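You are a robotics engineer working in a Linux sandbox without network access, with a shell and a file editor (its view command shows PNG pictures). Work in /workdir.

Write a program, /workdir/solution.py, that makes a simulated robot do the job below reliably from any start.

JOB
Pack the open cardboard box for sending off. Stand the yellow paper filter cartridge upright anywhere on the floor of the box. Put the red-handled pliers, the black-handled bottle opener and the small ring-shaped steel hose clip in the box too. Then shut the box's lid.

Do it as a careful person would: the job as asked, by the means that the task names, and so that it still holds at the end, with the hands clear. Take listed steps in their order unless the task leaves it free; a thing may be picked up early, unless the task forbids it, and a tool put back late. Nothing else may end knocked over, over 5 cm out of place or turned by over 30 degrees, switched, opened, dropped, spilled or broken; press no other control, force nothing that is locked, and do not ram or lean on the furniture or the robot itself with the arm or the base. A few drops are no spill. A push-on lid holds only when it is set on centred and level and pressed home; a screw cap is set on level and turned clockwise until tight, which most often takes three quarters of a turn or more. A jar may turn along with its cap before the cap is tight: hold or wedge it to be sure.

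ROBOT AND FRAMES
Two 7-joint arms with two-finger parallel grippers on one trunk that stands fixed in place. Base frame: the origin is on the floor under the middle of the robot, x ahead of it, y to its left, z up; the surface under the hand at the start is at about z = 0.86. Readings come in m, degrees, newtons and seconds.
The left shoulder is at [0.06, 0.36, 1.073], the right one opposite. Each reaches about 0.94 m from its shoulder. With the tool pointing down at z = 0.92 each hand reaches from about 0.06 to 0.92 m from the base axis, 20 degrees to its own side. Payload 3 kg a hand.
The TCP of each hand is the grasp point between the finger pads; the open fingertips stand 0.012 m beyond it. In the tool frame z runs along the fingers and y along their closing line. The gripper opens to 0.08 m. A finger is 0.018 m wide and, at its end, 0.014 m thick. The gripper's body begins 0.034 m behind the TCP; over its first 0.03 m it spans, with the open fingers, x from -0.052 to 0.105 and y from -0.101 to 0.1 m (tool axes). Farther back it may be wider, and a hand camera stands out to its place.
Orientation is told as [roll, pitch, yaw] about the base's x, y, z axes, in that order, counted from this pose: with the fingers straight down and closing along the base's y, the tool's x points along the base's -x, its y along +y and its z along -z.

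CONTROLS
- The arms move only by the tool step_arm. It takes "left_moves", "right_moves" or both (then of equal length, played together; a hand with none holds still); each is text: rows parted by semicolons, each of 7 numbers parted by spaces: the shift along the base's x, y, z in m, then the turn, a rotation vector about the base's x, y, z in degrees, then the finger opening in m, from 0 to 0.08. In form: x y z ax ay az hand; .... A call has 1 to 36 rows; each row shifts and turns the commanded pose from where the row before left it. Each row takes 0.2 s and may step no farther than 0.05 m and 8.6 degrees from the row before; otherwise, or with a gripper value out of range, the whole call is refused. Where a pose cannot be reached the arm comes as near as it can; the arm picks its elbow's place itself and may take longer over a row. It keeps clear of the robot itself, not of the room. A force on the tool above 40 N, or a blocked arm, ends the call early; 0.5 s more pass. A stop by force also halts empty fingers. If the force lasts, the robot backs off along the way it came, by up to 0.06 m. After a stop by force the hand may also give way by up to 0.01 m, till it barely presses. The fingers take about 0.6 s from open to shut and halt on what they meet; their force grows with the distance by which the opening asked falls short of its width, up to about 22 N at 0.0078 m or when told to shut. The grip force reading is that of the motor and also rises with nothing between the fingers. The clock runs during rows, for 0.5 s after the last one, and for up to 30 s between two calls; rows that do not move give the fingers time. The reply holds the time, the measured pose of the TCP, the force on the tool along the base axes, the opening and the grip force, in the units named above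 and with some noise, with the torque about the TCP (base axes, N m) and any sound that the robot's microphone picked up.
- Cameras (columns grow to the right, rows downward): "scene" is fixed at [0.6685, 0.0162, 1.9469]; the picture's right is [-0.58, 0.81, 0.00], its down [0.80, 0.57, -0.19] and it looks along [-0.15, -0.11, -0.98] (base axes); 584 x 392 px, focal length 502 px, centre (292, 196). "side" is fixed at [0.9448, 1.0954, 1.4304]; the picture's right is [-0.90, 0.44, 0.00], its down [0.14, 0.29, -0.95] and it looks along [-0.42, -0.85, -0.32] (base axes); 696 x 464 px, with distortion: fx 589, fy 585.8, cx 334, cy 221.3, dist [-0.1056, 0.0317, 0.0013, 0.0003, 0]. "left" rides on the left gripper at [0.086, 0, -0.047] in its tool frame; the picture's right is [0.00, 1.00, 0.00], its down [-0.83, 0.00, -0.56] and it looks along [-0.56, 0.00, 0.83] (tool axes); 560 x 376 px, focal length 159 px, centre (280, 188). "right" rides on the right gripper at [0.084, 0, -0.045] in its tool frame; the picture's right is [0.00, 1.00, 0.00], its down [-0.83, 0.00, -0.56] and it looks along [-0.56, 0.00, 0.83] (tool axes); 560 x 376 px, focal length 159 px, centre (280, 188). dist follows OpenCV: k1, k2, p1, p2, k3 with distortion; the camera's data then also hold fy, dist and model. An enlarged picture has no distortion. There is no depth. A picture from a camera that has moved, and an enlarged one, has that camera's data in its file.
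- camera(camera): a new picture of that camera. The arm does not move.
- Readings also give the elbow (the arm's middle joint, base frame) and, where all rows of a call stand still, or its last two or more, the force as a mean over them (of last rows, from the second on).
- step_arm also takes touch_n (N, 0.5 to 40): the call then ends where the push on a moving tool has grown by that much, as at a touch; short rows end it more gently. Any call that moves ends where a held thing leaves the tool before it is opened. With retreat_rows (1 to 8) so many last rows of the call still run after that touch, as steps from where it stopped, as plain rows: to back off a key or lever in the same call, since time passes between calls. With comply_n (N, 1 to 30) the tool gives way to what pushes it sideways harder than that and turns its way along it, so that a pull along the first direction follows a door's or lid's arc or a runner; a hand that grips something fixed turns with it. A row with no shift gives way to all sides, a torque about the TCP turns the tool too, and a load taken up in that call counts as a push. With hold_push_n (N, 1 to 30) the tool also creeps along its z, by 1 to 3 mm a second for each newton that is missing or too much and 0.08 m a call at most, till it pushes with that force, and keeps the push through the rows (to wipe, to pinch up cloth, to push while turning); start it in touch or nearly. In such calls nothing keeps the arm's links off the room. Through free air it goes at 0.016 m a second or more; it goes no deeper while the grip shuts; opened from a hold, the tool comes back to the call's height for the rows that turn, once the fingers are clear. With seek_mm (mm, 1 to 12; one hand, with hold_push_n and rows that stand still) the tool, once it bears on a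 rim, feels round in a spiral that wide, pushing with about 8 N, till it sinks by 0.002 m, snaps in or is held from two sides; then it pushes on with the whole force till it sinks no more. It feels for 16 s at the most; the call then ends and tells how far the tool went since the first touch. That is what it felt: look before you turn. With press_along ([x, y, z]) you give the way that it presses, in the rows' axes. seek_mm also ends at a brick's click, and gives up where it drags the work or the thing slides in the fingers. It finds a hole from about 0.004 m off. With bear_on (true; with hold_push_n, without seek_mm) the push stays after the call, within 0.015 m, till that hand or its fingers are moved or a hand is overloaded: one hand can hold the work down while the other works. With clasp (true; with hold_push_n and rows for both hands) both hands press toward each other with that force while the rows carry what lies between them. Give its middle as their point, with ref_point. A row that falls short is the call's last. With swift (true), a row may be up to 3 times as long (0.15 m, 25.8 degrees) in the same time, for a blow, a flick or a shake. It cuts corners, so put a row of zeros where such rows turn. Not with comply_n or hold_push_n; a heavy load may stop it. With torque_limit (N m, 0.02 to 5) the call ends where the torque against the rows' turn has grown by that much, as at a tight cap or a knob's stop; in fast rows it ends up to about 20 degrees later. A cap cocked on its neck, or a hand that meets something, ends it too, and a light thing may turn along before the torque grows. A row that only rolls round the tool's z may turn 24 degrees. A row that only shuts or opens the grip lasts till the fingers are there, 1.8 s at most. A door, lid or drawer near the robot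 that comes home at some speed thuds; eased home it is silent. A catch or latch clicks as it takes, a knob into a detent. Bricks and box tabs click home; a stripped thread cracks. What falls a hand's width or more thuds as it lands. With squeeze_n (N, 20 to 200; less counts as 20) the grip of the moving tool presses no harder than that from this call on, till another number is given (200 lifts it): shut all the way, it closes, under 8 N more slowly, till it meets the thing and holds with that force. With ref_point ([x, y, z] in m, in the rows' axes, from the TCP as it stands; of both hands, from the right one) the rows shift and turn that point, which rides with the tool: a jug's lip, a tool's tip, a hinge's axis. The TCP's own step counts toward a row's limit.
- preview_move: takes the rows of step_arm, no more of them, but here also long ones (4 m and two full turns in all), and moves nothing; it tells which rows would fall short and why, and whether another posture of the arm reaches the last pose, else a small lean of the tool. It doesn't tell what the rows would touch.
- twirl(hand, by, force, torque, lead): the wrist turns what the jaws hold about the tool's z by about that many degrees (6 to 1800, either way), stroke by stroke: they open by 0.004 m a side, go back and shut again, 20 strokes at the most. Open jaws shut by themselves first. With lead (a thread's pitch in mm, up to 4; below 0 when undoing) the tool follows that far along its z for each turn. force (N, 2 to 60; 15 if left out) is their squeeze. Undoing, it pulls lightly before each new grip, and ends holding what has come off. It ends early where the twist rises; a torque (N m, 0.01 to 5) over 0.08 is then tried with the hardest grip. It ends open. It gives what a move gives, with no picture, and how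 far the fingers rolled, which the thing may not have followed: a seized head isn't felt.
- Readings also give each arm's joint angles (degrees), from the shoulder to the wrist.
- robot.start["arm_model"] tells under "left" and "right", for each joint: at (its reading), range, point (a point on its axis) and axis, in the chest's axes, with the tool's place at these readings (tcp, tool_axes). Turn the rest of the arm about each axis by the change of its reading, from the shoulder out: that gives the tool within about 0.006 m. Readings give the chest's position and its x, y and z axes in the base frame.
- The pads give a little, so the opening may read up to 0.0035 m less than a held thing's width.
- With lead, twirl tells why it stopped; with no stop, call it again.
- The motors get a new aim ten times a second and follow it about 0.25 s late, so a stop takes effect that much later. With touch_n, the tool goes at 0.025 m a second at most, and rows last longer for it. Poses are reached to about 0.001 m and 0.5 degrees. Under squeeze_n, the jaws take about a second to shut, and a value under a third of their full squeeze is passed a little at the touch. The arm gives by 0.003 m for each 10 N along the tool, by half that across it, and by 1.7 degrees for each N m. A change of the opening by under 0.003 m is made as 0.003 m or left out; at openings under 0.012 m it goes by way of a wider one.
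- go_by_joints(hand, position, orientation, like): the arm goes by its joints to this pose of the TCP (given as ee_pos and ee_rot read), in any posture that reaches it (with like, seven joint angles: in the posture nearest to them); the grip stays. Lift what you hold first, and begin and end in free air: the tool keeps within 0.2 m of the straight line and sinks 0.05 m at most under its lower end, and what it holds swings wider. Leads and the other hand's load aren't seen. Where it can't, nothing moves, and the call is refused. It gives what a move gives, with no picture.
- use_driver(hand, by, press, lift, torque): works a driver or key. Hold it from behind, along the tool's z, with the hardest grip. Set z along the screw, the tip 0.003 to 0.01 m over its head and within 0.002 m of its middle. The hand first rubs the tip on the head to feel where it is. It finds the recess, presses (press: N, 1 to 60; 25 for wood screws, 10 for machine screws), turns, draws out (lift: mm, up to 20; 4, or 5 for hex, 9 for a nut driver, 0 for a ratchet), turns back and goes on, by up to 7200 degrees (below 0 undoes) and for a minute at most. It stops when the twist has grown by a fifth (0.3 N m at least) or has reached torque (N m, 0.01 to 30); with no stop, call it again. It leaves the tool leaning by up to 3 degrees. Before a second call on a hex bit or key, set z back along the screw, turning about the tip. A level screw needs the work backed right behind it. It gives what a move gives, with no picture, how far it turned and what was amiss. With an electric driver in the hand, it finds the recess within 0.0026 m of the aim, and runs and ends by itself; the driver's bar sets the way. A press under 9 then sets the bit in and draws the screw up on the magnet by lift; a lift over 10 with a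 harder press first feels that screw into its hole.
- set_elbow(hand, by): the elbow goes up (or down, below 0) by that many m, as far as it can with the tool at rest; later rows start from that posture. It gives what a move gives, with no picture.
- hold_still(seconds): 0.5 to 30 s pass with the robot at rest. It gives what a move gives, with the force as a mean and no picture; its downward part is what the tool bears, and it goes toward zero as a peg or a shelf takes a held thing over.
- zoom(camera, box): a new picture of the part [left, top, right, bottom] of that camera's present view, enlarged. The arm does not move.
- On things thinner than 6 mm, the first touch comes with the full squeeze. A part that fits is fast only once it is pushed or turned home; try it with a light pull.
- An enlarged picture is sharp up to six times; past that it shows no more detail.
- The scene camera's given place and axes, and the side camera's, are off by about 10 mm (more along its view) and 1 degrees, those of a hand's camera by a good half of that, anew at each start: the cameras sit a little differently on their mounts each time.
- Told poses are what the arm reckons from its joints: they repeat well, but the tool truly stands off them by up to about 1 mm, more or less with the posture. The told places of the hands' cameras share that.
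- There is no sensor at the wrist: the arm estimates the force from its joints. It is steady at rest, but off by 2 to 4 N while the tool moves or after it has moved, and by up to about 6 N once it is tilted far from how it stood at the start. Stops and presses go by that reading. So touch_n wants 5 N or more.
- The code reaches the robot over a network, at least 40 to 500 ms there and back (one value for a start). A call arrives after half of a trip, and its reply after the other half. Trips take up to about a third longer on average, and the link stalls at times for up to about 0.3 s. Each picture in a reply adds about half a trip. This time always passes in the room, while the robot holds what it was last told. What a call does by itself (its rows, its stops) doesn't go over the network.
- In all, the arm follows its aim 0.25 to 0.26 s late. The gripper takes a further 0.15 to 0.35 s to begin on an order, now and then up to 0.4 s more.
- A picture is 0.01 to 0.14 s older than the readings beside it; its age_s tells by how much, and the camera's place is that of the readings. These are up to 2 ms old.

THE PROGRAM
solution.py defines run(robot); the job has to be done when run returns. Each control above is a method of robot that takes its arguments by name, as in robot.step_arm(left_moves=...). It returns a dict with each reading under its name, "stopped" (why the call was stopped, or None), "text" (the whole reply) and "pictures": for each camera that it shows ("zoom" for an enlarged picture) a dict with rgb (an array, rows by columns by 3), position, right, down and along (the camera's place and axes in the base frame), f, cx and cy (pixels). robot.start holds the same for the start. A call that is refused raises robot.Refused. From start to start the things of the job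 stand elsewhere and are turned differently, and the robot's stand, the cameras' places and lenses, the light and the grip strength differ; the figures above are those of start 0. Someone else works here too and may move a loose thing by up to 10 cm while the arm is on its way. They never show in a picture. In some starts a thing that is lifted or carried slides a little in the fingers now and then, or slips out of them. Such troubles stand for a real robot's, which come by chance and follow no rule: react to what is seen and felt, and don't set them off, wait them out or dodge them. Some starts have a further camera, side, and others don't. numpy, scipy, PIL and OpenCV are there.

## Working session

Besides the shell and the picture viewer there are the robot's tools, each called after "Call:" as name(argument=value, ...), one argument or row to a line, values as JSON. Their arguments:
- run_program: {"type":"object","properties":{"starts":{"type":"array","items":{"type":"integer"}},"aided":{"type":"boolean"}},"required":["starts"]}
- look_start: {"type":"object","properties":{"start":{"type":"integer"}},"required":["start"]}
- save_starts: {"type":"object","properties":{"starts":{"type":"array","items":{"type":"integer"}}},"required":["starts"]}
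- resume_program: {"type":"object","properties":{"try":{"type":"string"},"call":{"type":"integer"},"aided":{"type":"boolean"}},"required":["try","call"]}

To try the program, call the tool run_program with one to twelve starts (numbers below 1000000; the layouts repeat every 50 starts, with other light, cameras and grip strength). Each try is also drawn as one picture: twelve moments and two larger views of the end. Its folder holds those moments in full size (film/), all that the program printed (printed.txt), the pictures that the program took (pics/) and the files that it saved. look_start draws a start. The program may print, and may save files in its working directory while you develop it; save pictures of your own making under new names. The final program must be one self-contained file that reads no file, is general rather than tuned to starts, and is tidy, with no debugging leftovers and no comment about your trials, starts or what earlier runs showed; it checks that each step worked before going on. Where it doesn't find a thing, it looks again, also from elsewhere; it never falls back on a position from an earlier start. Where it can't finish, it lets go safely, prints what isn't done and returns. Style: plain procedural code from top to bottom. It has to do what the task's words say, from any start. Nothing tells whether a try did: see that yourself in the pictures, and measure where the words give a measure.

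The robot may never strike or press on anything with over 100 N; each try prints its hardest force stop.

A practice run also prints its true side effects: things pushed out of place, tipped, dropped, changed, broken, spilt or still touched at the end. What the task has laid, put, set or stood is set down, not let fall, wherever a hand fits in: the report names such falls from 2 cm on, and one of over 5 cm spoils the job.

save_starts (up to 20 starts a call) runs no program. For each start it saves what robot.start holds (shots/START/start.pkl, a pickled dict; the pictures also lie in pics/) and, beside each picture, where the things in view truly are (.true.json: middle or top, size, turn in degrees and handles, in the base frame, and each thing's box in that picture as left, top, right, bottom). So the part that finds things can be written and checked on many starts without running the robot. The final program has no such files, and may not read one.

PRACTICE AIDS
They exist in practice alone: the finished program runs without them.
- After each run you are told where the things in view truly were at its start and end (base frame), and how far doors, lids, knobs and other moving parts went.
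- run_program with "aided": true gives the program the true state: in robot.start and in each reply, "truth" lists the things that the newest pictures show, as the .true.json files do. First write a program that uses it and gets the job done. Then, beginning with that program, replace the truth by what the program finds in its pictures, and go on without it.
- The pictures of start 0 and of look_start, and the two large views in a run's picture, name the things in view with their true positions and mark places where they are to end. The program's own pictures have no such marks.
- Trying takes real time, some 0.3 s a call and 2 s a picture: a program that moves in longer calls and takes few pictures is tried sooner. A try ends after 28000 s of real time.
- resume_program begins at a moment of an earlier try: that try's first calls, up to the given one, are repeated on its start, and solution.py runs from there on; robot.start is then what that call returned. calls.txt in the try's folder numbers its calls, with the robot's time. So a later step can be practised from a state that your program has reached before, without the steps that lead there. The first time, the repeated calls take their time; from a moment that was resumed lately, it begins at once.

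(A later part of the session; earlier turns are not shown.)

```bash
cd /workdir && cat src/d_room.py src/e_plans.py
```

```text
# ---------------------------------------------------------------- room for the arm

DOWN = np.diag([-1.0, 1, -1])
SIDE = {'left': 1, 'right': -1}
UPPER_ARM, FOREARM, ELBOW_BEND, WRIST_BACK, WRIST_ASIDE = 0.3266, 0.3928, 0.0825, 0.207, 0.088
MOST_STRETCH, MOST_TWIST = 0.69, 148
AMPLE = 0.03
BARRED = 100.0
HEIGHT = {'filter': FILTER_HEIGHT, 'pliers': 0.016, 'opener': 0.023, 'clip': 0.012}


def tool_axes(yaw, lean=(0, 0, 0)):
    return Rotation.from_rotvec(np.radians(lean)).as_matrix() @ turn(Z, yaw) @ DOWN


def yaw_and_lean(axes):
    """The inverse of tool_axes: a turn about the vertical, then a level rotation vector."""
    axis = np.cross(axes[:, 2], Z)
    lean = axis * np.arctan2(np.linalg.norm(axis), -axes[2, 2]) / max(np.linalg.norm(axis), 1e-9)
    return bearing(-Rotation.from_rotvec(-lean).apply(axes[:, 0])), np.degrees(lean)


def twist(world, hand, pose):
    """How far the last joint stands from the middle of its range."""
    return wrap(yaw_and_lean(pose[1])[0] - bearing(pose[0] - world['shoulder'][hand]) + 45 * SIDE[hand])


def wrist_centre(world, hand, pose):
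    behind = pose[0] - WRIST_BACK * pose[1][:, 2]
    inward = (world['shoulder'][hand] - behind) * [1, 1, 0]
    inward -= (inward @ pose[1][:, 2]) * pose[1][:, 2]
    return behind + WRIST_ASIDE * inward / np.linalg.norm(inward)


def stretch(world, hand, pose):
    return np.linalg.norm(wrist_centre(world, hand, pose) - world['shoulder'][hand])


def strain(world, hand, pose):
    """How awkward a pose is for an arm; BARRED out of its reach."""
    length, angle = stretch(world, hand, pose), abs(twist(world, hand, pose))
    refused = any(hand == other and np.allclose(pose[0], position, atol=0.03) and np.allclose(pose[1], axes, atol=0.15)
                  for other, (position, axes) in world['unreached'])
    if refused or not 0.22 < length < MOST_STRETCH or angle > MOST_TWIST or pose[1][2, 2] > -0.55:
        return BARRED
    return 0.4 * max(0, length - 0.65) / 0.04 + 0.4 * max(0, angle - 120) / 30 + 0.1 * angle / 150


def block(x, y, z, radius=0.0):
    """A prism: a block over these ranges, widened by the radius in its own x-y plane."""
    spans = np.array([x, y, z], float)
    return spans.mean(1), np.eye(3), np.ptp(spans, axis=1) / 2, radius


def bar(start, end, across, half_width, radius):
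    """A prism from one point to another, round in the plane square to across."""
    along = (end - start) / np.linalg.norm(end - start)
    across = across - (across @ along) * along
    across /= np.linalg.norm(across)
    half = np.array([np.linalg.norm(end - start) / 2, 0, half_width])
    return (start + end) / 2, np.stack([along, np.cross(across, along), across], 1), half, radius


def moved(pose, prisms):
    return [(*compose(pose, (middle, axes)), half, radius) for middle, axes, half, radius in prisms]


HAND = [block((-0.02, 0.02), (-0.094, 0.094), (-0.04, -0.034)),
        block((-0.026, 0.026), (-0.1, 0.1), (-0.046, -0.04)),
        block((-0.032, 0.032), (-0.104, 0.104), (-0.105, -0.046)),
        block((-0.052, -0.03), (-0.018, 0.018), (-0.082, -0.044)),
        block((0.03, 0.11), (-0.025, 0.025), (-0.1, -0.051)),
        block((0, 0), (-0.06, 0.06), (-0.16, -0.11), 0.032),
        block((0, 0), (0, 0), (-0.21, -0.1), 0.048)]
FINGER = [(0.009, 0.0155, (-0.008, 0.012)), (0.0105, 0.021, (-0.02, -0.008)), (0.0105, 0.026, (-0.034, -0.02))]


def finger_prisms(pose, opening):
    return moved(pose, [block((-width, width), (side * opening / 2, side * (opening / 2 + depth)), span)
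                        for width, depth, span in FINGER for side in (-1, 1)])


def link_prisms(world, hand, pose):
    """The wrist and the forearm, with the elbow up."""
    shoulder, wrist = world['shoulder'][hand], wrist_centre(world, hand, pose)
    length = np.linalg.norm(wrist - shoulder)
    along, across = (wrist - shoulder) / length, heading(bearing(wrist - shoulder) - 90)
    ahead = min((UPPER_ARM ** 2 - FOREARM ** 2 + length ** 2) / (2 * length), UPPER_ARM)
    elbow = shoulder + ahead * along + np.sqrt(UPPER_ARM ** 2 - ahead ** 2) * np.cross(across, along)
    elbow += ELBOW_BEND * np.cross(across, wrist - elbow) / FOREARM
    inner = 0.035 * SIDE[hand] * across
    return [bar(pose[0] - WRIST_BACK * pose[1][:, 2], wrist, across, 0.06, 0.052),
            bar(wrist + inner, elbow + inner, across, 0.095, 0.056)]


def thing_prisms(name, frame):
    height = (0, HEIGHT[name])
    if name == 'pliers':
        parts = [block((-0.08, -0.01), (-0.021, 0.021), height, 0.007), block((-0.01, 0.012), (-0.016, 0.016), height, 0.007),
                 block((0.02, 0.078), (0, 0), height, 0.0125)]
    elif name == 'opener':
        parts = [block((-0.06, 0.012), (0, 0), height, 0.0105), block((0.04, 0.058), (-0.01, 0.01), height, 0.01),
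                 block((0.012, 0.04), (0, 0), height, 0.007)]
    else:
        parts = [block((0, 0), (0, 0), height, FILTER_RADIUS if name == 'filter' else CLIP_RADIUS + 0.004)]
    return moved(frame, parts)


def thing_frame(thing):
    """The pose of a thing's foot; the filter's z runs along its axis."""
    if thing['name'] == 'filter' and thing['lying']:
        foot = thing['at'] + FILTER_RADIUS * Z - FILTER_HEIGHT / 2 * heading(thing['yaw'])
        return foot, turn(Z, thing['yaw']) @ turn(Y, 90)
    return thing['at'], turn(Z, thing['yaw'])


def thing_points(thing):
    flat = lattice(np.arange(-0.09, 0.095, 0.003), np.arange(-0.03, 0.031, 0.003))
    flat = flat[stroke_distance(flat, OUTLINES[thing['name']]) < 0.0015]
    levels = spaced(0.006, HEIGHT[thing['name']], 0.011)
    return placed(thing_frame(thing), np.vstack([np.insert(flat, 2, z, axis=1) for z in levels]))


def lid_section(lid, flap):
    reach = np.append(np.arange(0, 0.03, 0.002), spaced(0.03, LID, 0.008))
    return np.vstack([HINGE + reach[:, None] * card_direction(lid), spaced(lid_edge(lid), flap_edge(lid, flap), 0.006)])


def box_points(box):
    """Points on the walls, and on both faces of the lid with a margin for the doubt about its angle."""
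    xs, ys = spaced(-INNER_X, INNER_X, 0.003), spaced(INNER_FRONT, INNER_Y, 0.004)
    depths = np.array([0, 0.006, 0.014, 0.024, 0.036, 0.05])
    cards = np.vstack([lid_section(box['lid'], box['flap']) + 0.004 * card_direction(box['lid'] - 90),
                       lid_section(box['lid'] + 3, box['flap'])[15:]])
    return from_box(box, np.vstack([lattice(xs, [BOX_FRONT, INNER_FRONT], FRONT_RIM - depths),
                                    lattice(xs, [INNER_Y], RIM - depths),
                                    lattice([-BOX_X, -INNER_X, INNER_X, BOX_X], ys, RIM - depths),
                                    (cards[:, None] + xs[:, None] * X).reshape(-1, 3)]))


def obstacles(world, but=None, names=HEIGHT, with_box=True):
    """Points on the box and the things, as three rows."""
    parts = [thing_points(thing) for name, thing in world['things'].items() if name != but and name in names]
    parts += [box_points(world['box'])] if with_box and world['box'] else []
    return np.ascontiguousarray(np.vstack(parts + [np.zeros((0, 3))]).T)


def gap(prisms, points):
    """The least distance between the prisms and the points, or AMPLE; below 0 where they meet."""
    least = AMPLE
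    for middle, axes, half, radius in prisms:
        extent = np.abs(axes) @ (half + [radius, radius, 0]) + max(least, 0)
        near = points[:, (np.abs(points - middle[:, None]) < extent[:, None]).all(0)]
        if near.size:
            beyond = np.abs(axes.T @ (near - middle[:, None])) - half[:, None]
            aside = np.hypot(*np.maximum(beyond[:2], 0)) + np.minimum(beyond[:2].max(0), 0) - radius
            apart = np.hypot(np.maximum(aside, 0), np.maximum(beyond[2], 0)) + np.minimum(np.maximum(aside, beyond[2]), 0)
            least = min(least, apart.min())
    return least


def lowest(prisms):
    return min(middle[2] - np.abs(axes[2]) @ half - radius * np.linalg.norm(axes[2, :2])
               for middle, axes, half, radius in prisms)


def arm_gap(world, hand, pose, opening, points):
    body = moved(pose, HAND) + link_prisms(world, hand, pose)
    return min(gap(finger_prisms(pose, opening) + body, points), lowest(body) - BENCH)


def crowding(distance, wanted):
    """The cost of a gap that is less than wanted."""
    return max(0, 1 - distance / wanted) ** 2 + BARRED * (np.clip(1.5 - distance / 0.001, 0, None))

# ---------------------------------------------------------------- choosing grips and places

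HOVER, NEAR = 0.07, 0.035
OPEN, SHUT, PLAY = 0.08, 0.0, 0.006
DETOUR = 1.5
# Ways in to a grip: how much flatter than the tool's axis, and from how far. A leaning hand can pass under the lid.
APPROACHES = [(1, 0.035), (1, 0.105), (2, 0.105)]
ROUND = ('filter', 'clip')


def make_grip(x, z, width, cost, flip=0, pitch=0):
    """A way to hold a thing: the tool's pose in the thing's frame, and the width between the pads."""
    deeper = max(0, 0.012 * (np.cos(np.radians(pitch)) - 1) + 0.009 * abs(np.sin(np.radians(pitch))))
    return {'pose': (np.array([x, 0, z + deeper]), tool_axes(flip) @ turn(Y, pitch)), 'width': width,
            'cost': cost + min(abs(pitch), 45) / 80, 'packs': cost == 0}


def bar_grips(z, spots):
    return [make_grip(x, z, width, cost + 0.2 * (pitch != 0), flip, pitch)
            for x, width, cost in spots for flip in (0, 180) for pitch in (0, 28, -28, 42, -42)]


RIGHTING = [make_grip(0, 0.036, 0.044, 0.2, 0, pitch) for pitch in (38, -38)]
GRIPS = {'filter': [make_grip(0, 0.044, 0.044, 0, 0, pitch) for pitch in (0, 25, -25)] + RIGHTING
                   + [make_grip(0, 0.025, 0.044, 2, 0, pitch) for pitch in (90, -90)],
         'pliers': bar_grips(0.016, [(0.003, 0.048, 0), (-0.007, 0.05, 0.5)]),
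         'opener': bar_grips(0.017, [(-0.013, 0.021, 0), (-0.028, 0.022, 0.6), (0.002, 0.018, 0.6)]),
         'clip': [make_grip(0, 0.015, 0.045, 0.2 * (abs(pitch) > 30), 0, pitch) for pitch in (0, 28, -28, 31, -31, 42, -42)]}

# Where each thing goes (x, y, yaw and roll in the box's frame; or the mirror image), and how far it may stray.
SLOTS = {'filter': (0.063, 0.022, 0, 0, 0.008), 'pliers': (0.002, -0.007, -31, 6, 0.02),
         'opener': (-0.041, -0.027, -18, 2, 0.03), 'clip': (-0.028, 0.012, 0, 0, 0.06)}


def has_fallen(thing):
    """Whether the filter lies on its side, or the clip stands on its edge."""
    return thing['lying'] == (thing['name'] == 'filter')


def like_frames(thing):
    """The frames in which a thing may be taken, with costs for touching the clip's screw or upending the filter."""
    name, frame = thing['name'], thing_frame(thing)
    spins = [0] if name not in ROUND else range(0, 360, 180 if has_fallen(thing) else 12)
    frames = [(compose(frame, (np.zeros(3), turn(Z, spin))), 0.8 * (name == 'clip' and abs(wrap(spin, 180)) > 25))
              for spin in spins]
    if name == 'filter' and thing['lying']:
        frames += [(compose(other, (FILTER_HEIGHT * Z, turn(Y, 180))), 10) for other, _ in frames]
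    return frames


def backed(pose, distance):
    return shifted(pose, -distance * pose[1][:, 2])


def cheapest(options, extra):
    """Of (cost, option) pairs, the one that is cheapest with an extra cost, which is worked out only as needed."""
    best = (BARRED, None)
    for cost, option in sorted(options, key=lambda pair: pair[0]):
        if cost >= best[0]:
            break
        best = min(best, (cost + extra(option), option), key=lambda pair: pair[0])
    return best


def pick_gap(world, hand, pick, points):
    """The room that the arm has on its way down to a grip; the search ends where it has none."""
    shifts = np.vstack([spaced(np.zeros(3), pick['hover'][0] - pick['pose'][0], 0.015),
                        pick['hover'][0] - pick['pose'][0] + np.outer([0.03, 0.06, 0.1, 0.14], Z)])
    least = AMPLE
    for shift in shifts:
        least = min(least, arm_gap(world, hand, shifted(pick['pose'], shift), pick['opening'], points))
        if least < 0.001:
            break
    return least


def best_pick(world, hand, thing, grip, points):
    """The cost of taking a thing by a grip, and how: the opening, the pose and two poses on the way to it."""
    def extra(pick):
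        least = pick_gap(world, hand, pick, points)
        return 3 * crowding(least, 0.015) if least > 0.003 else BARRED

    options = []
    width = grip['width'] + 2 * PLIERS_PIVOT[0] * np.radians(thing.get('spread', 0))
    for frame, spin_cost in like_frames(thing):
        pose = compose(frame, grip['pose'])
        for flatten, beyond in APPROACHES[:1 if pose[1][2, 2] < -0.95 else None]:
            back = -pose[1][:, 2] * [flatten, flatten, 1]
            back /= np.linalg.norm(back)
            near = NEAR * (1 + (thing['name'] == 'filter' and thing['lying'])) / max(back[2], 0.5)
            way = {'hover': shifted(pose, (near + beyond) * back), 'near': shifted(pose, near * back), 'pose': pose}
            cost = grip['cost'] + spin_cost + 0.3 * flatten * (beyond > HOVER) + max(strain(world, hand, way[key]) for key in ('hover', 'pose'))
            options += [(cost + narrow, dict(way, opening=min(width + play, OPEN))) for play, narrow in ((0.034, 0), (0.016, 0.4))]
    return cheapest(options, extra)


def best_packing(world, hand, name, grip, spots=None):
    """The cost, the tool's pose and the spot for putting a held thing in the box.

    A spot is the thing's x, y and yaw in the box, and its lift and roll when it is let go: the
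    gripper's body is longer than the box is wide, so it has to stay above the rim and off the lid.
    """
    box, side = world['box'], world['side']
    everything = obstacles(world, name)
    tall = obstacles(world, name, ['filter'])
    flat = obstacles(world, name, ['pliers', 'opener', 'clip'], False)
    slot_x, slot_y, slot_yaw, slot_roll, stray = SLOTS[name]

    def frames(spot):
        lying = compose(box_frame(box), (np.array([spot[0], spot[1], FLOOR]), turn(Z, spot[2])))
        held = lying if name == 'filter' else compose(lying, (spot[3] * Z, turn(X, spot[4])))
        return lying, compose(held, grip['pose'])

    def effort(spot):
        pose = frames(spot)[1]
        off_slot = np.hypot(spot[0] - side * slot_x, spot[1] - slot_y)
        return (max(strain(world, hand, pose), strain(world, hand, shifted(pose, HOVER * Z))) + (off_slot / stray) ** 2
                + (name != 'filter') * (10 * abs(spot[3]) + (max(0, spot[3] - 0.0175) / 0.003) ** 2 + (spot[4] / 25) ** 2))

    def tightness(spot):
        lying, pose = frames(spot)
        outline = thing_prisms(name, lying)
        overlap = np.clip(1 - gap(outline[:1], flat) / 0.005, 0, 3)
        return (1.5 * crowding(gap(finger_prisms(pose, grip['width'] + PLAY), everything), 0.008)
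                + 2.5 * crowding(gap(moved(pose, HAND), everything), 0.006)
                + 2 * crowding(gap(link_prisms(world, hand, pose), tall), 0.015)
                + 2 * crowding(gap(outline, tall), 0.009 if name == 'pliers' else 0.012) + (0.02 if name == 'clip' else 0.5) * overlap)

    if spots is None:
        spots = [(side * slot_x, slot_y - nearer, yaw, 0.018, side * slot_roll) for nearer in (0, stray / 2)
                 for yaw in (range(0, 360, 15) if name in ROUND else [90 + side * (slot_yaw - 90)])]
    options = [(effort(spot), spot) for spot in spots]
    cost, spot = cheapest(options, tightness)
    if spot is None:
        cost, spot = min(options)
        if cost >= BARRED:
            return BARRED, None, None
    spot, fit = polish(lambda trial: effort(trial) + tightness(trial), spot, [0.003, 0.002, 2, 0.001, 1], 200)
    return -fit, frames(spot)[1], tuple(spot)


def best_set_down(world, plan):
    """The cost and the tool's pose for setting a held thing on free bench, from where it can be packed."""
    name, hand, grip = plan['name'], plan['hand'], plan['grip']
    points = obstacles(world, name)
    lying = name == 'filter' and grip['pose'][1][2, 2] > -0.5
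    outline = thing_points({'name': name, 'at': np.zeros(3), 'yaw': 0, 'lying': False})[::7]
    sequels = [(0, packer, other) for packer in SIDE for other in RIGHTING] if lying else plan['packings']
    options = []
    for x, y, yaw in lattice(np.arange(0.51, 0.7, 0.03), np.arange(-0.15, 0.31, 0.03), range(0, 360, 30)):
        thing = {'name': name, 'at': np.array([x, y, BENCH]), 'yaw': yaw, 'lying': lying}
        room = bench_room(world, placed((thing['at'], turn(Z, yaw)), outline)).min()
        pose = compose(thing_frame(thing), grip['pose'])
        if room < 0.008 or strain(world, hand, pose) >= BARRED:
            continue
        cost = strain(world, hand, shifted(pose, HOVER * Z)) + 2 * crowding(room, 0.045)
        for packing, packer, other in sequels:
            facing = bearing(thing['at'] - world['shoulder'][packer]) if name in ROUND and not lying else yaw
            later = compose(thing_frame(dict(thing, yaw=facing)), other['pose'])
            onward = min(packing + 2 * strain(world, packer, backed(later, HOVER)), 10)
            options.append((cost + onward + other['cost'], (pose, packer, later)))

    def extra(option):
        pose, packer, later = option
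        mine = min(arm_gap(world, hand, shifted(pose, rise * Z), grip['width'] + 0.02, points) for rise in (0, 0.05, 0.1))
        return 2 * crowding(mine, 0.02) + min(2 * crowding(arm_gap(world, packer, later, 0.07, points), 0.025), 10)

    cost, option = cheapest(options, extra)
    return cost, option and option[0]


def bench_room(world, points):
    """How far the points are from anything but bare bench."""
    cells = np.round((points[:, :2] - SHARED_AREA[::2]) / ROOM_CELL).astype(int)
    return world['room'][tuple(np.clip(cells, 0, np.array(world['room'].shape) - 1).T)]


def plan_move(world, thing, detour):
    """The hand, grip and pose to take a thing by, and whether it goes straight to the box.

    The detour is the cost of setting it down on the way.
    """
    name = thing['name']
    points = obstacles(world, name)
    packings, plans = [], []
    for hand, grip in itertools.product(SIDE, GRIPS[name]):
        packing, _, spot = best_packing(world, hand, name, grip) if grip['packs'] else (BARRED, None, None)
        packings += [(packing, hand, grip)] * int(packing < BARRED)
        cost, pick = best_pick(world, hand, thing, grip, points)
        if pick:
            plans.append((cost, packing, dict(pick, hand=hand, grip=grip, spot=spot)))
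    indirect = detour + min([BARRED] + [packing for packing, _, _ in packings])
    cost, packing, plan = min(plans, key=lambda plan: plan[0] + min(plan[1], indirect), default=(BARRED, BARRED, None))
    if cost + min(packing, indirect) >= BARRED:
        world['unreached'].clear()
        raise Failed(f'no hand has room to move the {name}')
    return dict(plan, name=name, lying=thing['lying'], packings=packings, direct=packing < indirect,
                cost=cost + min(packing, indirect))


def choose_side(world):
    """The end of the box for the filter with which the filter and the pliers are easiest to pack."""
    def cost(side):
        total = 0
        for name in ('filter', 'pliers'):
            try:
                total += plan_move(dict(world, side=side), world['things'][name], DETOUR)['cost']
            except (Failed, KeyError):
                total += BARRED
        return total

    return min((1, -1), key=cost)
```

```bash
cd /workdir && cat src/f_moves.py src/g_survey.py
```

```text
# ---------------------------------------------------------------- moving and looking

TOUCH = 7
LOWEST_CARRY = 0.94
# A held thing is gripped only so far, so that the fingers don't snap shut and flick it away if it slips.
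SQUEEZE = 0.0085


def tool_pose(world, hand):
    readings = world['readings']
    axes = Rotation.from_euler('xyz', readings[f'{hand}_ee_rot'], degrees=True).as_matrix() @ DOWN
    return np.array(readings[f'{hand}_ee_pos']), axes


def opening_of(world, hand):
    return world['readings'][f'{hand}_opening']


def holding(world, hand):
    return world['held'] is not None and world['held']['hand'] == hand


def load_prisms(world, hand, pose):
    held = world['held']
    return thing_prisms(held['name'], compose(pose, inverse(held['grip']['pose']))) if holding(world, hand) else []


def held_thing(world, ground):
    """The held thing as it would be on the ground level under the hand."""
    held = world['held']
    at, axes = compose(tool_pose(world, held['hand']), inverse(held['grip']['pose']))
    tipped = held['name'] == 'filter' and axes[2, 2] < 0.5
    at = at + tipped * FILTER_HEIGHT / 2 * axes[:, 2]
    yaw, lying = (bearing(axes[:, 2]) * tipped, tipped) if held['name'] == 'filter' else (bearing(axes[:, 0]), held['lying'])
    return {'name': held['name'], 'at': np.append(at[:2], ground), 'yaw': yaw, 'lying': lying, 'score': 1.0}


def check_held(world, hand):
    held, stopped = world['held'], world['readings']['stopped'] or ''
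    if holding(world, hand) and ('left the tool' in stopped or opening_of(world, hand) < held['grip']['width'] - 0.6 * SQUEEZE):
        world['last seen'][held['name']], world['held'] = held_thing(world, BENCH), None
        raise Failed(f"the {held['name']} slipped out of the fingers")


def set_opening(world, hand, opening):
    world['asked'][hand] = min(opening, OPEN)
    for _ in range(3):
        world['readings'] = world['robot'].step_arm(**{f'{hand}_moves': f"0 0 0 0 0 0 {world['asked'][hand]:.4f}"})
        if not world['readings']['stopped']:
            break


def follow(world, hand, way, step, **options):
    """Move through the poses in steps no longer than this; tells why the arm stopped early, if it did."""
    rows = []
    for start, end in itertools.pairwise([tool_pose(world, hand)] + way):
        change = np.append(end[0] - start[0], np.degrees(Rotation.from_matrix(end[1] @ start[1].T).as_rotvec()))
        count = int(np.ceil(max(np.linalg.norm(change[:3]) / step, np.linalg.norm(change[3:]) / 8, 1)))
        rows += [' '.join(f'{value:.5f}' for value in (*change / count, world['asked'][hand]))] * count
    for first in range(0, len(rows), 36):
        moves = {f'{hand}_moves': ';'.join(rows[first:first + 36])}
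        if f'{hand} hand would fall short' in world['robot'].preview_move(**moves):
            world['unreached'].append((hand, way[-1]))
            raise Failed(f'the {hand} arm cannot reach a pose')
        world['readings'] = world['robot'].step_arm(**moves, **options)
        check_held(world, hand)
        if world['readings']['stopped']:
            return world['readings']['stopped']
    return None


def go_in(world, hand, way, step):
    """Feel the way into a tight place, noting where it began; tells why the arm stopped early, if it did."""
    world['way out'] = world['way out'] or (hand, tool_pose(world, hand))
    return follow(world, hand, way, step, touch_n=TOUCH)


def back_out(world):
    """Leave a tight place, with the fingers as they are."""
    if world['way out']:
        hand, pose = world['way out']
        follow(world, hand, [pose], 0.015)
        world['way out'] = None


def keep_elbow_up(world, hand):
    """Raise the elbow where it has drifted to one side."""
    shoulder = world['shoulder'][hand]
    across = heading(bearing(tool_pose(world, hand)[0] - shoulder) + 90)
    if abs((world['readings'][f'{hand}_elbow'] - shoulder) @ across) > 0.06:
        world['readings'] = world['robot'].set_elbow(hand=hand, by=0.2)


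def within_reach(world, hand, pose):
    """The pose, drawn toward the shoulder as far as is needed to reach it."""
    inward = 0.004 * heading(bearing(world['shoulder'][hand] - pose[0]))
    while stretch(world, hand, pose) > MOST_STRETCH:
        pose = shifted(pose, inward)
    return pose


def route(world, hand, start, goal, level):
    """Poses that lead up to the level, across and down, with the last joint staying within its range."""
    first, last = (np.hstack([pose[0], twist(world, hand, pose), yaw_and_lean(pose[1])[1]]) for pose in (start, goal))
    high_first, high_last = first.copy(), last.copy()
    high_first[2], high_last[2] = max(first[2], level), max(last[2], level)
    way = []
    for a, b in itertools.pairwise([first, high_first, high_last, last]):
        count = int(np.ceil(max(np.linalg.norm((b - a)[:3]) / 0.03, np.linalg.norm((b - a)[3:]) / 6)))
        for values in np.linspace(a, b, count + 1)[1:]:
            yaw = values[3] + bearing(values[:3] - world['shoulder'][hand]) - 45 * SIDE[hand]
            way.append(within_reach(world, hand, (values[:3], tool_axes(yaw, values[4:]))))
    return way


def cross_over(world, hand, goal, opening):
    """Go to a pose by the lowest way that is clear; empty fingers take this opening."""
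    back_out(world)
    held = world['held'] if holding(world, hand) else None
    points = obstacles(world)
    width = opening_of(world, hand) if held else max(opening, opening_of(world, hand))

    def room(pose):
        return min(arm_gap(world, hand, pose, width, points), gap(load_prisms(world, hand, pose), points))

    start = tool_pose(world, hand)
    wanted = min(0.025, room(start), room(goal)) - 0.003
    levels = list(np.arange(LOWEST_CARRY, 1.25, 0.03))
    if np.linalg.norm(goal[0] - start[0]) < 0.03:
        levels.insert(0, 0)
    best = (-np.inf, None)
    for level in levels:
        way = route(world, hand, start, goal, level)
        best = max(best, (min(map(room, way), default=AMPLE), way), key=lambda pair: pair[0])
        if best[0] >= wanted:
            break
    if best[0] < min(wanted, 0.003):
        world['unreached'].append((hand, goal))
        raise Failed(f'the {hand} arm has no clear way')
    if not held:
        world['asked'][hand] = opening
    stopped = follow(world, hand, best[1], 0.016 if held else 0.04)
    if stopped:
        raise Failed(f'the {hand} arm stopped on its way: {stopped}')
    keep_elbow_up(world, hand)


def park(world, hands):
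    """Take those of these hands that are over the bench up and out to their own sides."""
    for hand in sorted(world['out'] & set(hands)):
        cross_over(world, hand, (np.array([0.4, 0.56 * SIDE[hand], 1.25]), tool_axes(0)), OPEN)
        world['out'].remove(hand)


def travel(world, hand, goal, opening=OPEN):
    """Go to a pose, with the other arm out of the way."""
    park(world, set(SIDE) - {hand})
    world['out'].add(hand)
    cross_over(world, hand, goal, opening)


def look(world, hand, points=None):
    """A picture from a hand's camera, with the parts that block its view; with points, enlarged to hold just these."""
    pose = tool_pose(world, hand)
    if points is None:
        pic = world['robot'].camera(camera=hand)['pictures'][hand]
    else:
        lens = world['lens'][hand]
        position, axes = compose(pose, lens['mount'])
        pixels = project(dict(lens, position=position, right=axes[:, 0], down=axes[:, 1], along=axes[:, 2]), points)
        size = np.array(lens['rgb'].shape[1::-1])
        low = np.clip(pixels.min(0) - 4, 0, size - 60)
        high = np.clip(pixels.max(0) + 4, low + 60, size)
        pic = world['robot'].zoom(camera=hand, box=[int(value) for value in (*low, *high)])['pictures']['zoom']
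    prisms = finger_prisms(pose, opening_of(world, hand)) + moved(pose, HAND[:3]) + load_prisms(world, hand, pose)
    blind = [placed((middle, axes), lattice(*[[-1, 1]] * 3) * (half + [radius, radius, 0] + 0.003))
             for middle, axes, half, radius in prisms]
    return dict(balanced(remount(pic, world['mounting'][hand]), world['gains'][hand]), blind=blind)


def corners(area, z=BENCH + 0.01):
    return lattice(area[:2], area[2:], [z])


def nearest_hand(world, point):
    return min(SIDE, key=lambda hand: np.linalg.norm(world['shoulder'][hand] - point))


def go_and_face(world, hand, target, turned_by, slant, distance):
    """Put the upright hand where its camera sees the target from so far and so much off the vertical."""
    yaw = bearing(target - world['shoulder'][hand]) + turned_by
    eye = target + distance * (np.cos(np.radians(slant)) * Z - np.sin(np.radians(slant)) * heading(yaw))
    pose = shifted((eye, tool_axes(yaw)), -tool_axes(yaw) @ world['lens'][hand]['mount'][0])
    travel(world, hand, within_reach(world, hand, pose))

# ---------------------------------------------------------------- keeping track of the box and the things

# Places (x, y, z, yaw) from which the left hand looks over the bench; the right hand's are their mirror images.
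STATIONS = [(0.55, 0.38, 1.27, 0), (0.55, 0.0, 1.26, 0), (0.6, 0.14, 1.21, -90)]
MORE_STATIONS = [(0.56, 0.3, 1.2, 75), (0.45, 0.1, 1.2, -40), (0.68, 0.2, 1.17, -150), (0.42, 0.3, 1.2, -70)]
LIKELY = {'filter': 0.45, 'pliers': 0.55, 'opener': 0.5, 'clip': 0.55}
SURE = 0.75
BOX_FITS = 0.8


def new_world(robot):
    start = robot.start
    world = {'robot': robot, 'readings': start, 'asked': dict.fromkeys(SIDE, OPEN), 'out': set(SIDE), 'way out': None,
             'unreached': [], 'box': None, 'side': 1, 'things': {}, 'held': None, 'last seen': {}, 'room': None,
             'first views': {},
             'shoulder': {}, 'lens': {}, 'mounting': dict.fromkeys(SIDE, np.zeros(6)), 'gains': dict.fromkeys(SIDE, np.ones(3))}
    for hand in SIDE:
        pic = start['pictures'][hand]
        world['shoulder'][hand] = np.add(start['chest position'], start['arm_model'][hand]['point'][0])
        world['lens'][hand] = dict(pic, mount=compose(inverse(tool_pose(world, hand)), (pic['position'], camera_axes(pic))))
    return world


def look_from(world, hand, station):
    """A wide picture from a station, then four enlarged ones, and the area of the bench that these show."""
    x, y, z, yaw = station
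    pose = np.array([x, y * SIDE[hand], z]), tool_axes(yaw * SIDE[hand])
    travel(world, hand, within_reach(world, hand, pose))
    under = tool_pose(world, hand)[0] * [1, 1, 0], turn(Z, yaw * SIDE[hand])
    tiles = [placed(under, corners(around(middle, 0.12))) for middle in lattice([-0.09, 0.15], [-0.115, 0.115])]
    low, high = np.min(tiles, (0, 1)), np.max(tiles, (0, 1))
    return [look(world, hand)] + [look(world, hand, tile) for tile in tiles], (low[0], high[0], low[1], high[1])


def calibrated_views(world, hand):
    """Look from the stations until the hand's camera is calibrated; gives the corrected views."""
    views = [look_from(world, hand, station) for station in STATIONS[:-1]]
    world['gains'][hand] = grey_gains([pics[0] for pics, _ in views])
    views = [([balanced(pic, world['gains'][hand]) for pic in pics], area) for pics, area in views]
    for station in STATIONS[-1:] + MORE_STATIONS:
        views.append(look_from(world, hand, station))
        error, count = mounting_error([pics for pics, _ in views], (0.33, 0.95, *sorted([-0.3 * SIDE[hand], 0.6 * SIDE[hand]])))
        if count >= 60:
            break
    world['mounting'][hand] = error
    views = [([remount(pic, error) for pic in pics], area) for pics, area in views]
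    world['first views'].update({(hand, station): pics for station, (pics, _) in zip(STATIONS, views)})
    return views


def is_inside(thing):
    return thing['at'][2] > (BENCH + FLOOR) / 2


def on_bench(world, name, pics, area):
    """The best match for a thing on the bench."""
    thing = find_filter(pics, area, BENCH) if name == 'filter' else find_flat(name, pics, area, BENCH)
    if name == 'pliers' and 0.25 < thing['score'] < SURE:
        thing = best_match([thing] + [find_flat(name, pics, area, BENCH, spread) for spread in (3, 6, 9, 12, 16, 20)])
    return dict(thing, score=0.0) if thing['score'] and over_box(world['box'], thing['at']) else thing


def in_box(world, name, pic):
    """The best match for a thing in the box."""
    box = world['box']
    others = [thing for thing in world['things'].values() if is_inside(thing) and thing['name'] != name]
    if name == 'clip':
        return find_clip_in_box(pic, box, others)
    thing = find_flat(name, [pic], floor_area(box), FLOOR, free=free_floor(box, others * (name == 'opener')))
    if name == 'filter' and thing['score'] < SURE:
        thing = find_filter([pic], floor_area(box), FLOOR)
    return thing if thing['score'] and over_box(box, thing['at']) else dict(thing, score=0.0)


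def close_look(world, hand, thing):
    """The best match for a thing that is thought to be under the hand."""
    name = thing['name']
    pic = look(world, hand, corners(around(thing['at'], 0.08 if name in ROUND else 0.12)))
    if is_inside(thing):
        return in_box(world, name, pic)
    match = on_bench(world, name, [pic], around(thing['at'], 0.18))
    if name == 'filter' and match['score'] < SURE and not thing['lying']:
        bore = find_flat(name, [pic], around(thing['at'], 0.035), BENCH)
        return bore if bore['score'] > SURE else match
    return thing if name == 'clip' and has_fallen(thing) and match['score'] < LIKELY[name] else match


def clip_from_above(world, hand, spot):
    """The best match for the clip, flat or on edge, from straight above a spot of the bench."""
    go_and_face(world, hand, spot, 0, 0, 0.25)
    pic = look(world, hand, corners(around(spot, 0.07)))
    flat = on_bench(world, 'clip', [pic], around(spot, 0.07))
    if flat['score'] > LIKELY['clip']:
        return flat
    return dict(find_flat('clip on edge', [pic], around(spot, 0.04), BENCH), name='clip', lying=False)


def accept_box(world, box):
    """Take a new measurement of the box, with what is in it riding along; a poor fit puts the box in doubt."""
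    if box['score'] < BOX_FITS:
        world['box']['score'] = 0.0
        raise Failed('the box is not as it was last seen')
    for thing in filter(is_inside, world['things'].values()):
        thing['at'] = from_box(box, to_box(world['box'], thing['at']))
        thing['yaw'] += (box['yaw'] - world['box']['yaw']) * thing['lying']
    world['box'] = box


def recheck_box(world, pic):
    """Measure the box's place in one picture. If it has been pushed away, its lid may have turned too."""
    box = refine_box([pic], world['box'])
    pushed = np.linalg.norm(box_frame(box)[0] - box_frame(world['box'])[0]) > 0.012
    accept_box(world, dict(box, score=0.0) if pushed else box)


def locate_box(world, pics):
    """Find the box in wide pictures, taking more of them until it fits."""
    guess = world['box'] or {'lid': 125.0, 'flap': 60.0}
    for station in STATIONS + MORE_STATIONS:
        box = find_box(pics, guess['lid'], guess['flap']) if len(pics) > 2 else {'score': 0.0}
        if box['score'] > BOX_FITS:
            accept_box(world, box)
            return
        pics.append(look_from(world, 'right', station)[0][0])
    raise Failed('the box was not found')


def box_hand(world):
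    return nearest_hand(world, box_frame(world['box'])[0])


def measure_box(world):
    """Measure the box's place and the angles of its lid and flap from two sides."""
    if world['box']['score'] < BOX_FITS:
        locate_box(world, [])
    hand, box, pics = box_hand(world), world['box'], []
    ends = np.vstack([lattice([0], [BOX_FRONT, BOX_BACK], [BENCH, RIM]), lid_edge(90), lid_edge(box['lid']),
                      flap_edge(box['lid'], box['flap'])])
    bounds = (ends[:, None] + lattice([-BOX_X - 0.02, BOX_X + 0.02], [-0.02, 0.02], [0])).reshape(-1, 3)
    for turned_by in (-50, 50):
        go_and_face(world, hand, from_box(box, [0, 0.03, 0.95]), turned_by, 22, 0.37)
        pics.append(look(world, hand, from_box(box, bounds)))
    accept_box(world, refine_box_and_lid(pics, box))


def look_into_box(world, turned_by=0):
    """A picture of the box's floor from above; the box's place is measured in it anew."""
    hand, box = box_hand(world), world['box']
    go_and_face(world, hand, from_box(box, [0, 0, FLOOR]), turned_by, 7, 0.35)
    pic = look(world, hand, from_box(box, lattice([-0.14, 0.14], [-0.095, 0.095], [RIM])))
    recheck_box(world, pic)
    return pic


def survey(world):
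    views = {hand: calibrated_views(world, hand) for hand in SIDE}
    locate_box(world, [pics[0] for pics, _ in views['right'] + views['left'][1:]])
    for name in HEIGHT:
        for pics, area in views['left'] + views['right']:
            thing = on_bench(world, name, pics[1:], area)
            if thing['score'] > world['things'].get(name, {'score': LIKELY[name]})['score']:
                world['things'][name] = thing
            if thing['score'] > SURE:
                break
    measure_box(world)


def forget(world, name):
    world['last seen'][name] = world['things'].pop(name)


def note(world, thing):
    """Take a match for the thing if it is good enough. A filter that has fallen over points away from where it stood."""
    name = thing['name']
    if thing['score'] < LIKELY[name]:
        return False
    before = world['things'].get(name) or world['last seen'].get(name)
    if name == 'filter' and thing['lying'] and before:
        top = before['yaw'] if before['lying'] else bearing(thing['at'] - before['at'])
        thing['yaw'] = top + wrap(thing['yaw'] - top, 180)
    world['things'][name] = thing
    return True


def found_near(world, name, spot):
    hand, area = nearest_hand(world, spot), around(spot, 0.19)
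    go_and_face(world, hand, np.append(spot[:2], BENCH), 0, 25, 0.35)
    return note(world, on_bench(world, name, [look(world, hand, corners(area))], area))


def found_in_box(world, name):
    return any(note(world, in_box(world, name, look_into_box(world, turned_by))) for turned_by in (0, 60))


def found_on_bench(world, name):
    """Look from all stations. A clip that doesn't lie flat shows as a gleam that wasn't there at first."""
    for hand, station in [*itertools.product(SIDE, STATIONS), *itertools.product(SIDE, MORE_STATIONS)]:
        with contextlib.suppress(Failed):
            pics, area = look_from(world, hand, station)
            if note(world, on_bench(world, name, pics[1:], area)):
                return True
            if name == 'clip' and station in STATIONS:
                spot, strength = fresh_steel(pics[1:], world['first views'][hand, station][1:], area, world['box'])
                if strength > 0.3 and note(world, clip_from_above(world, hand, spot)):
                    return True
    return False


def search(world, name):
    """Look for a thing where it was last seen, then all over the bench and in the box."""
    last = world['last seen'].get(name)
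    if last and found_near(world, name, last['at']):
        return
    if last and over_box(world['box'], last['at'], -0.03) and found_in_box(world, name):
        return
    if found_on_bench(world, name) or found_in_box(world, name):
        return
    if name == 'filter' or not last or not over_box(world['box'], last['at']):
        raise Missing(f'the {name} was not found')
    print(f'the {name} went into the box and is nowhere on the bench, so it must lie covered')
    world['things'][name] = dict(last, at=np.append(last['at'][:2], FLOOR), score=0.0)


def check_contents(world):
    """Look into the box for all that was seen or put in it."""
    pic = look_into_box(world)
    for name in HEIGHT:
        thing = world['things'].get(name)
        if thing and is_inside(thing) and thing['score'] and not note(world, in_box(world, name, pic)):
            forget(world, name)
```

```bash
cd /workdir && cat src/h_job.py; cat dev/brief.sh; ls runs
```

```text
# ---------------------------------------------------------------- packing

def spin_between(before, now):
    """How far a thing has turned, where that matters to the fingers."""
    return wrap(now['yaw'] - before['yaw']) * (now['name'] not in ROUND or has_fallen(now))


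def has_moved(before, now):
    return (np.linalg.norm(now['at'] - before['at']) > 0.008 or now['lying'] != before['lying']
            or abs(now.get('spread', 0) - before.get('spread', 0)) > 4 or abs(spin_between(before, now)) > 10)


def approach(world, name, detour):
    """Bring the open fingers close over a thing, planning anew until it is seen where it was thought to be.

    It is measured from the hover, and seen to be still there just before the fingers go round it.
    Once a search has found it in the same place, the close looks are no longer needed.
    """
    confirmed = False
    for _ in range(6):
        before = world['things'][name]
        plan = plan_move(world, before, detour)
        hand = plan['hand']
        world['room'] = None if plan['direct'] else room_map(look_from(world, hand, (0.55, 0.07 * SIDE[hand], 1.27, 0))[0])
        travel(world, hand, plan['hover'], plan['opening'])
        if note(world, close_look(world, hand, before)) or confirmed:
            now = world['things'][name]
            change = compose((now['at'], turn(Z, spin_between(before, now))), (-before['at'], np.eye(3)))
            plan.update({key: compose(change, plan[key]) for key in ('hover', 'near', 'pose')})
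            if has_moved(before, now) or pick_gap(world, hand, plan, obstacles(world, name)) < 0.002:
                continue
            if not go_in(world, hand, [plan['hover'], plan['near']], 0.01):
                last = close_look(world, hand, now)
                if confirmed or (last['score'] > 0.3 and np.linalg.norm(last['at'] - now['at']) < 0.016):
                    return plan
        forget(world, name)
        search(world, name)
        confirmed = not has_moved(before, world['things'][name])
    raise Failed(f'the {name} does not stay in its place')


def take(world, plan):
    """Go the rest of the way down, grip the thing, check its width and lift it."""
    hand, name = plan['hand'], plan['name']
    forget(world, name)
    if go_in(world, hand, [plan['pose']], 0.01):
        raise Failed(f'the fingers met something on their way to the {name}')
    set_opening(world, hand, SHUT)
    if abs(opening_of(world, hand) - plan['grip']['width']) > 0.007:
        set_opening(world, hand, plan['opening'])
        raise Failed(f'the grip on the {name} failed')
    world['held'] = dict(plan, grip=dict(plan['grip'], width=opening_of(world, hand)))
    world['asked'][hand] = opening_of(world, hand) - SQUEEZE
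    back_out(world)


def release(world, ground):
    """Open the fingers just enough, note where the thing now is, and back out."""
    hand, name = world['held']['hand'], world['held']['name']
    world['things'][name], world['held'] = held_thing(world, ground), None
    set_opening(world, hand, opening_of(world, hand) + PLAY)
    back_out(world)


def lower_and_release(world, pose, ground):
    """Lower the held thing to the pose, or till it touches just short of that, and let go."""
    hand, name = world['held']['hand'], world['held']['name']
    follow(world, hand, [shifted(pose, HOVER * Z)], 0.015)
    if not go_in(world, hand, [shifted(pose, 0.012 * Z)], 0.01):
        follow(world, hand, [shifted(pose, -0.0007 * Z)], 0.003, touch_n=TOUCH)
    if tool_pose(world, hand)[0][2] > pose[0][2] + 0.012:
        world['unreached'].append((hand, pose))
        raise Failed(f'the {name} met something on its way down')
    release(world, ground)


def set_down(world):
    """Set the held thing down on free bench, or else where it was taken from."""
    held = world['held']
    pose = (best_set_down(world, held)[1] if world['room'] is not None else None) or held['pose']
    travel(world, held['hand'], shifted(pose, HOVER * Z))
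    lower_and_release(world, pose, FLOOR if over_box(world['box'], pose[0]) else BENCH)


def packing_pose(world, spot):
    held = world['held']
    cost, pose, spot = best_packing(world, held['hand'], held['name'], held['grip'], [spot])
    if cost >= BARRED:
        raise Failed(f"there is no room for the {held['name']} in the box")
    return pose, spot


def put_in_box(world):
    """Carry the held thing over the box, measure the box from there, put the thing in and look at the result."""
    hand, name = world['held']['hand'], world['held']['name']
    pose, spot = packing_pose(world, world['held']['spot'])
    travel(world, hand, shifted(pose, 0.1 * Z))
    if name not in ROUND and abs(opening_of(world, hand) - world['held']['grip']['width']) > 0.0008:
        raise Failed(f'the {name} slid in the fingers')
    recheck_box(world, look(world, hand))
    lower_and_release(world, packing_pose(world, spot)[0], FLOOR)
    check_contents(world)


def is_packed(world, name):
    """Whether a thing is in the box; the filter has to stand, and to leave room for the pliers."""
    thing = world['things'].get(name)
    if name != 'filter' or not thing or not is_inside(thing):
        return bool(thing) and is_inside(thing)
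    off_slot = np.linalg.norm(to_box(world['box'], thing['at'])[:2] - [world['side'] * SLOTS[name][0], SLOTS[name][1]])
    return not thing['lying'] and (off_slot < 0.018 or is_packed(world, 'pliers'))


def unpacked(world):
    return [name for name in HEIGHT if not is_packed(world, name)]


def pack(world):
    """Put the things in the box one by one, going over what went wrong."""
    detours, setbacks = dict.fromkeys(HEIGHT, DETOUR), collections.Counter()
    for _ in range(50):
        try:
            if world['held']:
                set_down(world)
            if world['box']['score'] < BOX_FITS:
                measure_box(world)
            if not unpacked(world):
                return
            name = unpacked(world)[0]
            if name not in world['things']:
                search(world, name)
                continue
            take(world, approach(world, name, detours[name]))
            if world['held']['direct']:
                put_in_box(world)
            else:
                detours[name] *= 2
                set_down(world)
        except Failed as trouble:
            print(trouble)
            setbacks[str(trouble)] += 1
            if setbacks[str(trouble)] >= (2 if isinstance(trouble, Missing) else 7):
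                raise
    raise Failed('too many attempts went wrong')


# ---------------------------------------------------------------- shutting the lid

def pushing_poses(world, hand, points):
    """Poses of the upright hand, its fingers side by side along the hinge, at points in the box's frame."""
    ways = [[(from_box(world['box'], point), tool_axes(world['box']['yaw'] + facing)) for point in points]
            for facing in (90, -90)]
    return min(ways, key=lambda way: max(abs(twist(world, hand, pose)) for pose in way))


def behind_edge(lid):
    """Where the TCP is when the side of the fingers meets the lid's free edge."""
    return lid_edge(lid) + CARD / 2 * card_direction(lid + 90) + [0, 0.0095, 0.006]


def on_lid(lid):
    """Where the TCP is when the fingertips meet the lid's outside."""
    return HINGE + (LID - 0.014) * card_direction(lid) + CARD / 2 * card_direction(lid + 90) + [0, 0.009, 0.012]


def push_along(world, points, leave, **options):
    """Come down with shut fingers to the first point, push along the rest, and leave by this shift."""
    hand = box_hand(world)
    way = pushing_poses(world, hand, points)
    travel(world, hand, within_reach(world, hand, shifted(way[0], 0.06 * Z)), SHUT)
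    follow(world, hand, way[:1], 0.015)
    stopped = follow(world, hand, way[1:], 0.006, **options)
    reached = tool_pose(world, hand)
    away = shifted(reached, box_frame(world['box'])[1] @ leave)
    follow(world, hand, [away, within_reach(world, hand, shifted(away, 0.06 * Z))], 0.015)
    return stopped, to_box(world['box'], reached[0])


def raise_lid(world):
    """Push the lid from behind till it stands nearly upright."""
    lid = world['box']['lid']
    push_along(world, [behind_edge(lid) + 0.015 * Y] + [behind_edge(a) for a in spaced(lid, 100, 3)], 0.01 * Y, touch_n=15)
    world['box']['lid'] = 100.0


def fold_flap(world):
    """Press the flap's edge down along its arc to its stop."""
    box = world['box']
    tips = [lid_edge(box['lid']) + (FLAP - 0.003) * card_direction(box['lid'] - a) + 0.0135 * Z
            for a in spaced(min(box['flap'], 90), FLAP_TUCKED + 12, 5)]
    push_along(world, [tips[0] + 0.012 * Z] + tips, 0.01 * Z, touch_n=TOUCH)
    box['flap'] = FLAP_TUCKED


def lower_lid(world):
    """Push the lid over and down till it lies on the box."""
    lid = world['box']['lid']
    points = [behind_edge(lid) + 0.015 * Y] + [behind_edge(a) for a in spaced(lid, 85, 3)] if lid > 85 else [on_lid(lid + 6)]
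    push_along(world, points + [on_lid(a) for a in spaced(min(lid, 80), -1, 3)], 0.01 * Z, touch_n=15)
    world['box']['lid'] = 0.0


def shut_lid(world):
    for _ in range(10):
        try:
            measure_box(world)
            box = world['box']
            if box['lid'] < 3:
                return
            if box['lid'] > 107:
                raise_lid(world)
            elif box['flap'] < 88 and box['lid'] > 60:
                fold_flap(world)
            else:
                lower_lid(world)
        except Failed as trouble:
            print(trouble)
    raise Failed('the lid would not shut')


# ---------------------------------------------------------------- the job

def let_go(world):
    """Lower what is still held straight down till it touches, and let go of it."""
    hand = world['held']['hand']
    pose = tool_pose(world, hand)
    go_in(world, hand, [shifted(pose, (BENCH + 0.016 - pose[0][2]) * Z)], 0.01)
    release(world, BENCH)


def run(robot):
    world = new_world(robot)
    try:
        survey(world)
        world['side'] = choose_side(world)
        pack(world)
        shut_lid(world)
        print('The box is packed and shut.')
    except (Failed, robot.Refused) as trouble:
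        print(f"Stopped: {trouble}. Not packed: {', '.join(unpacked(world)) or 'nothing'}. The lid is not shut.")
    for step in (set_down, let_go):
        with contextlib.suppress(Failed, robot.Refused):
            if world['held']:
                step(world)
    for hand in SIDE:
        with contextlib.suppress(Failed, robot.Refused):
            park(world, [hand])
#!/bin/bash
# events only
for r in "$@"; do echo "== $r"; grep -v "refine_box\|mounting_error\|in_box\|elbow\|push_along\|^\[4[0-9] \|STOPPED.*as much\|heard" runs/$r/log.txt | sed 's/stopped in row //; s/; the commanded.*//; s/ lid 13.*//; s/ direct / /' | cut -c1-125; done
003_start2
003_start6
004_start2
005_start2
006_start2
007_start2
008_start2
009_start3
009_start58
009_start6
009_start9
010_start1
010_start2
011_start1
011_start2
011_start52
012_start0
012_start1
012_start10
012_start11
012_start2
012_start3
012_start4
012_start5
012_start6
012_start7
012_start8
012_start9
013_start0
013_start3
013_start4
013_start5
013_start8
013_start9
014_start10
014_start11
014_start2
014_start6
014_start7
014_start9
015_start12
015_start13
015_start14
015_start15
015_start16
015_start17
015_start18
015_start7
```

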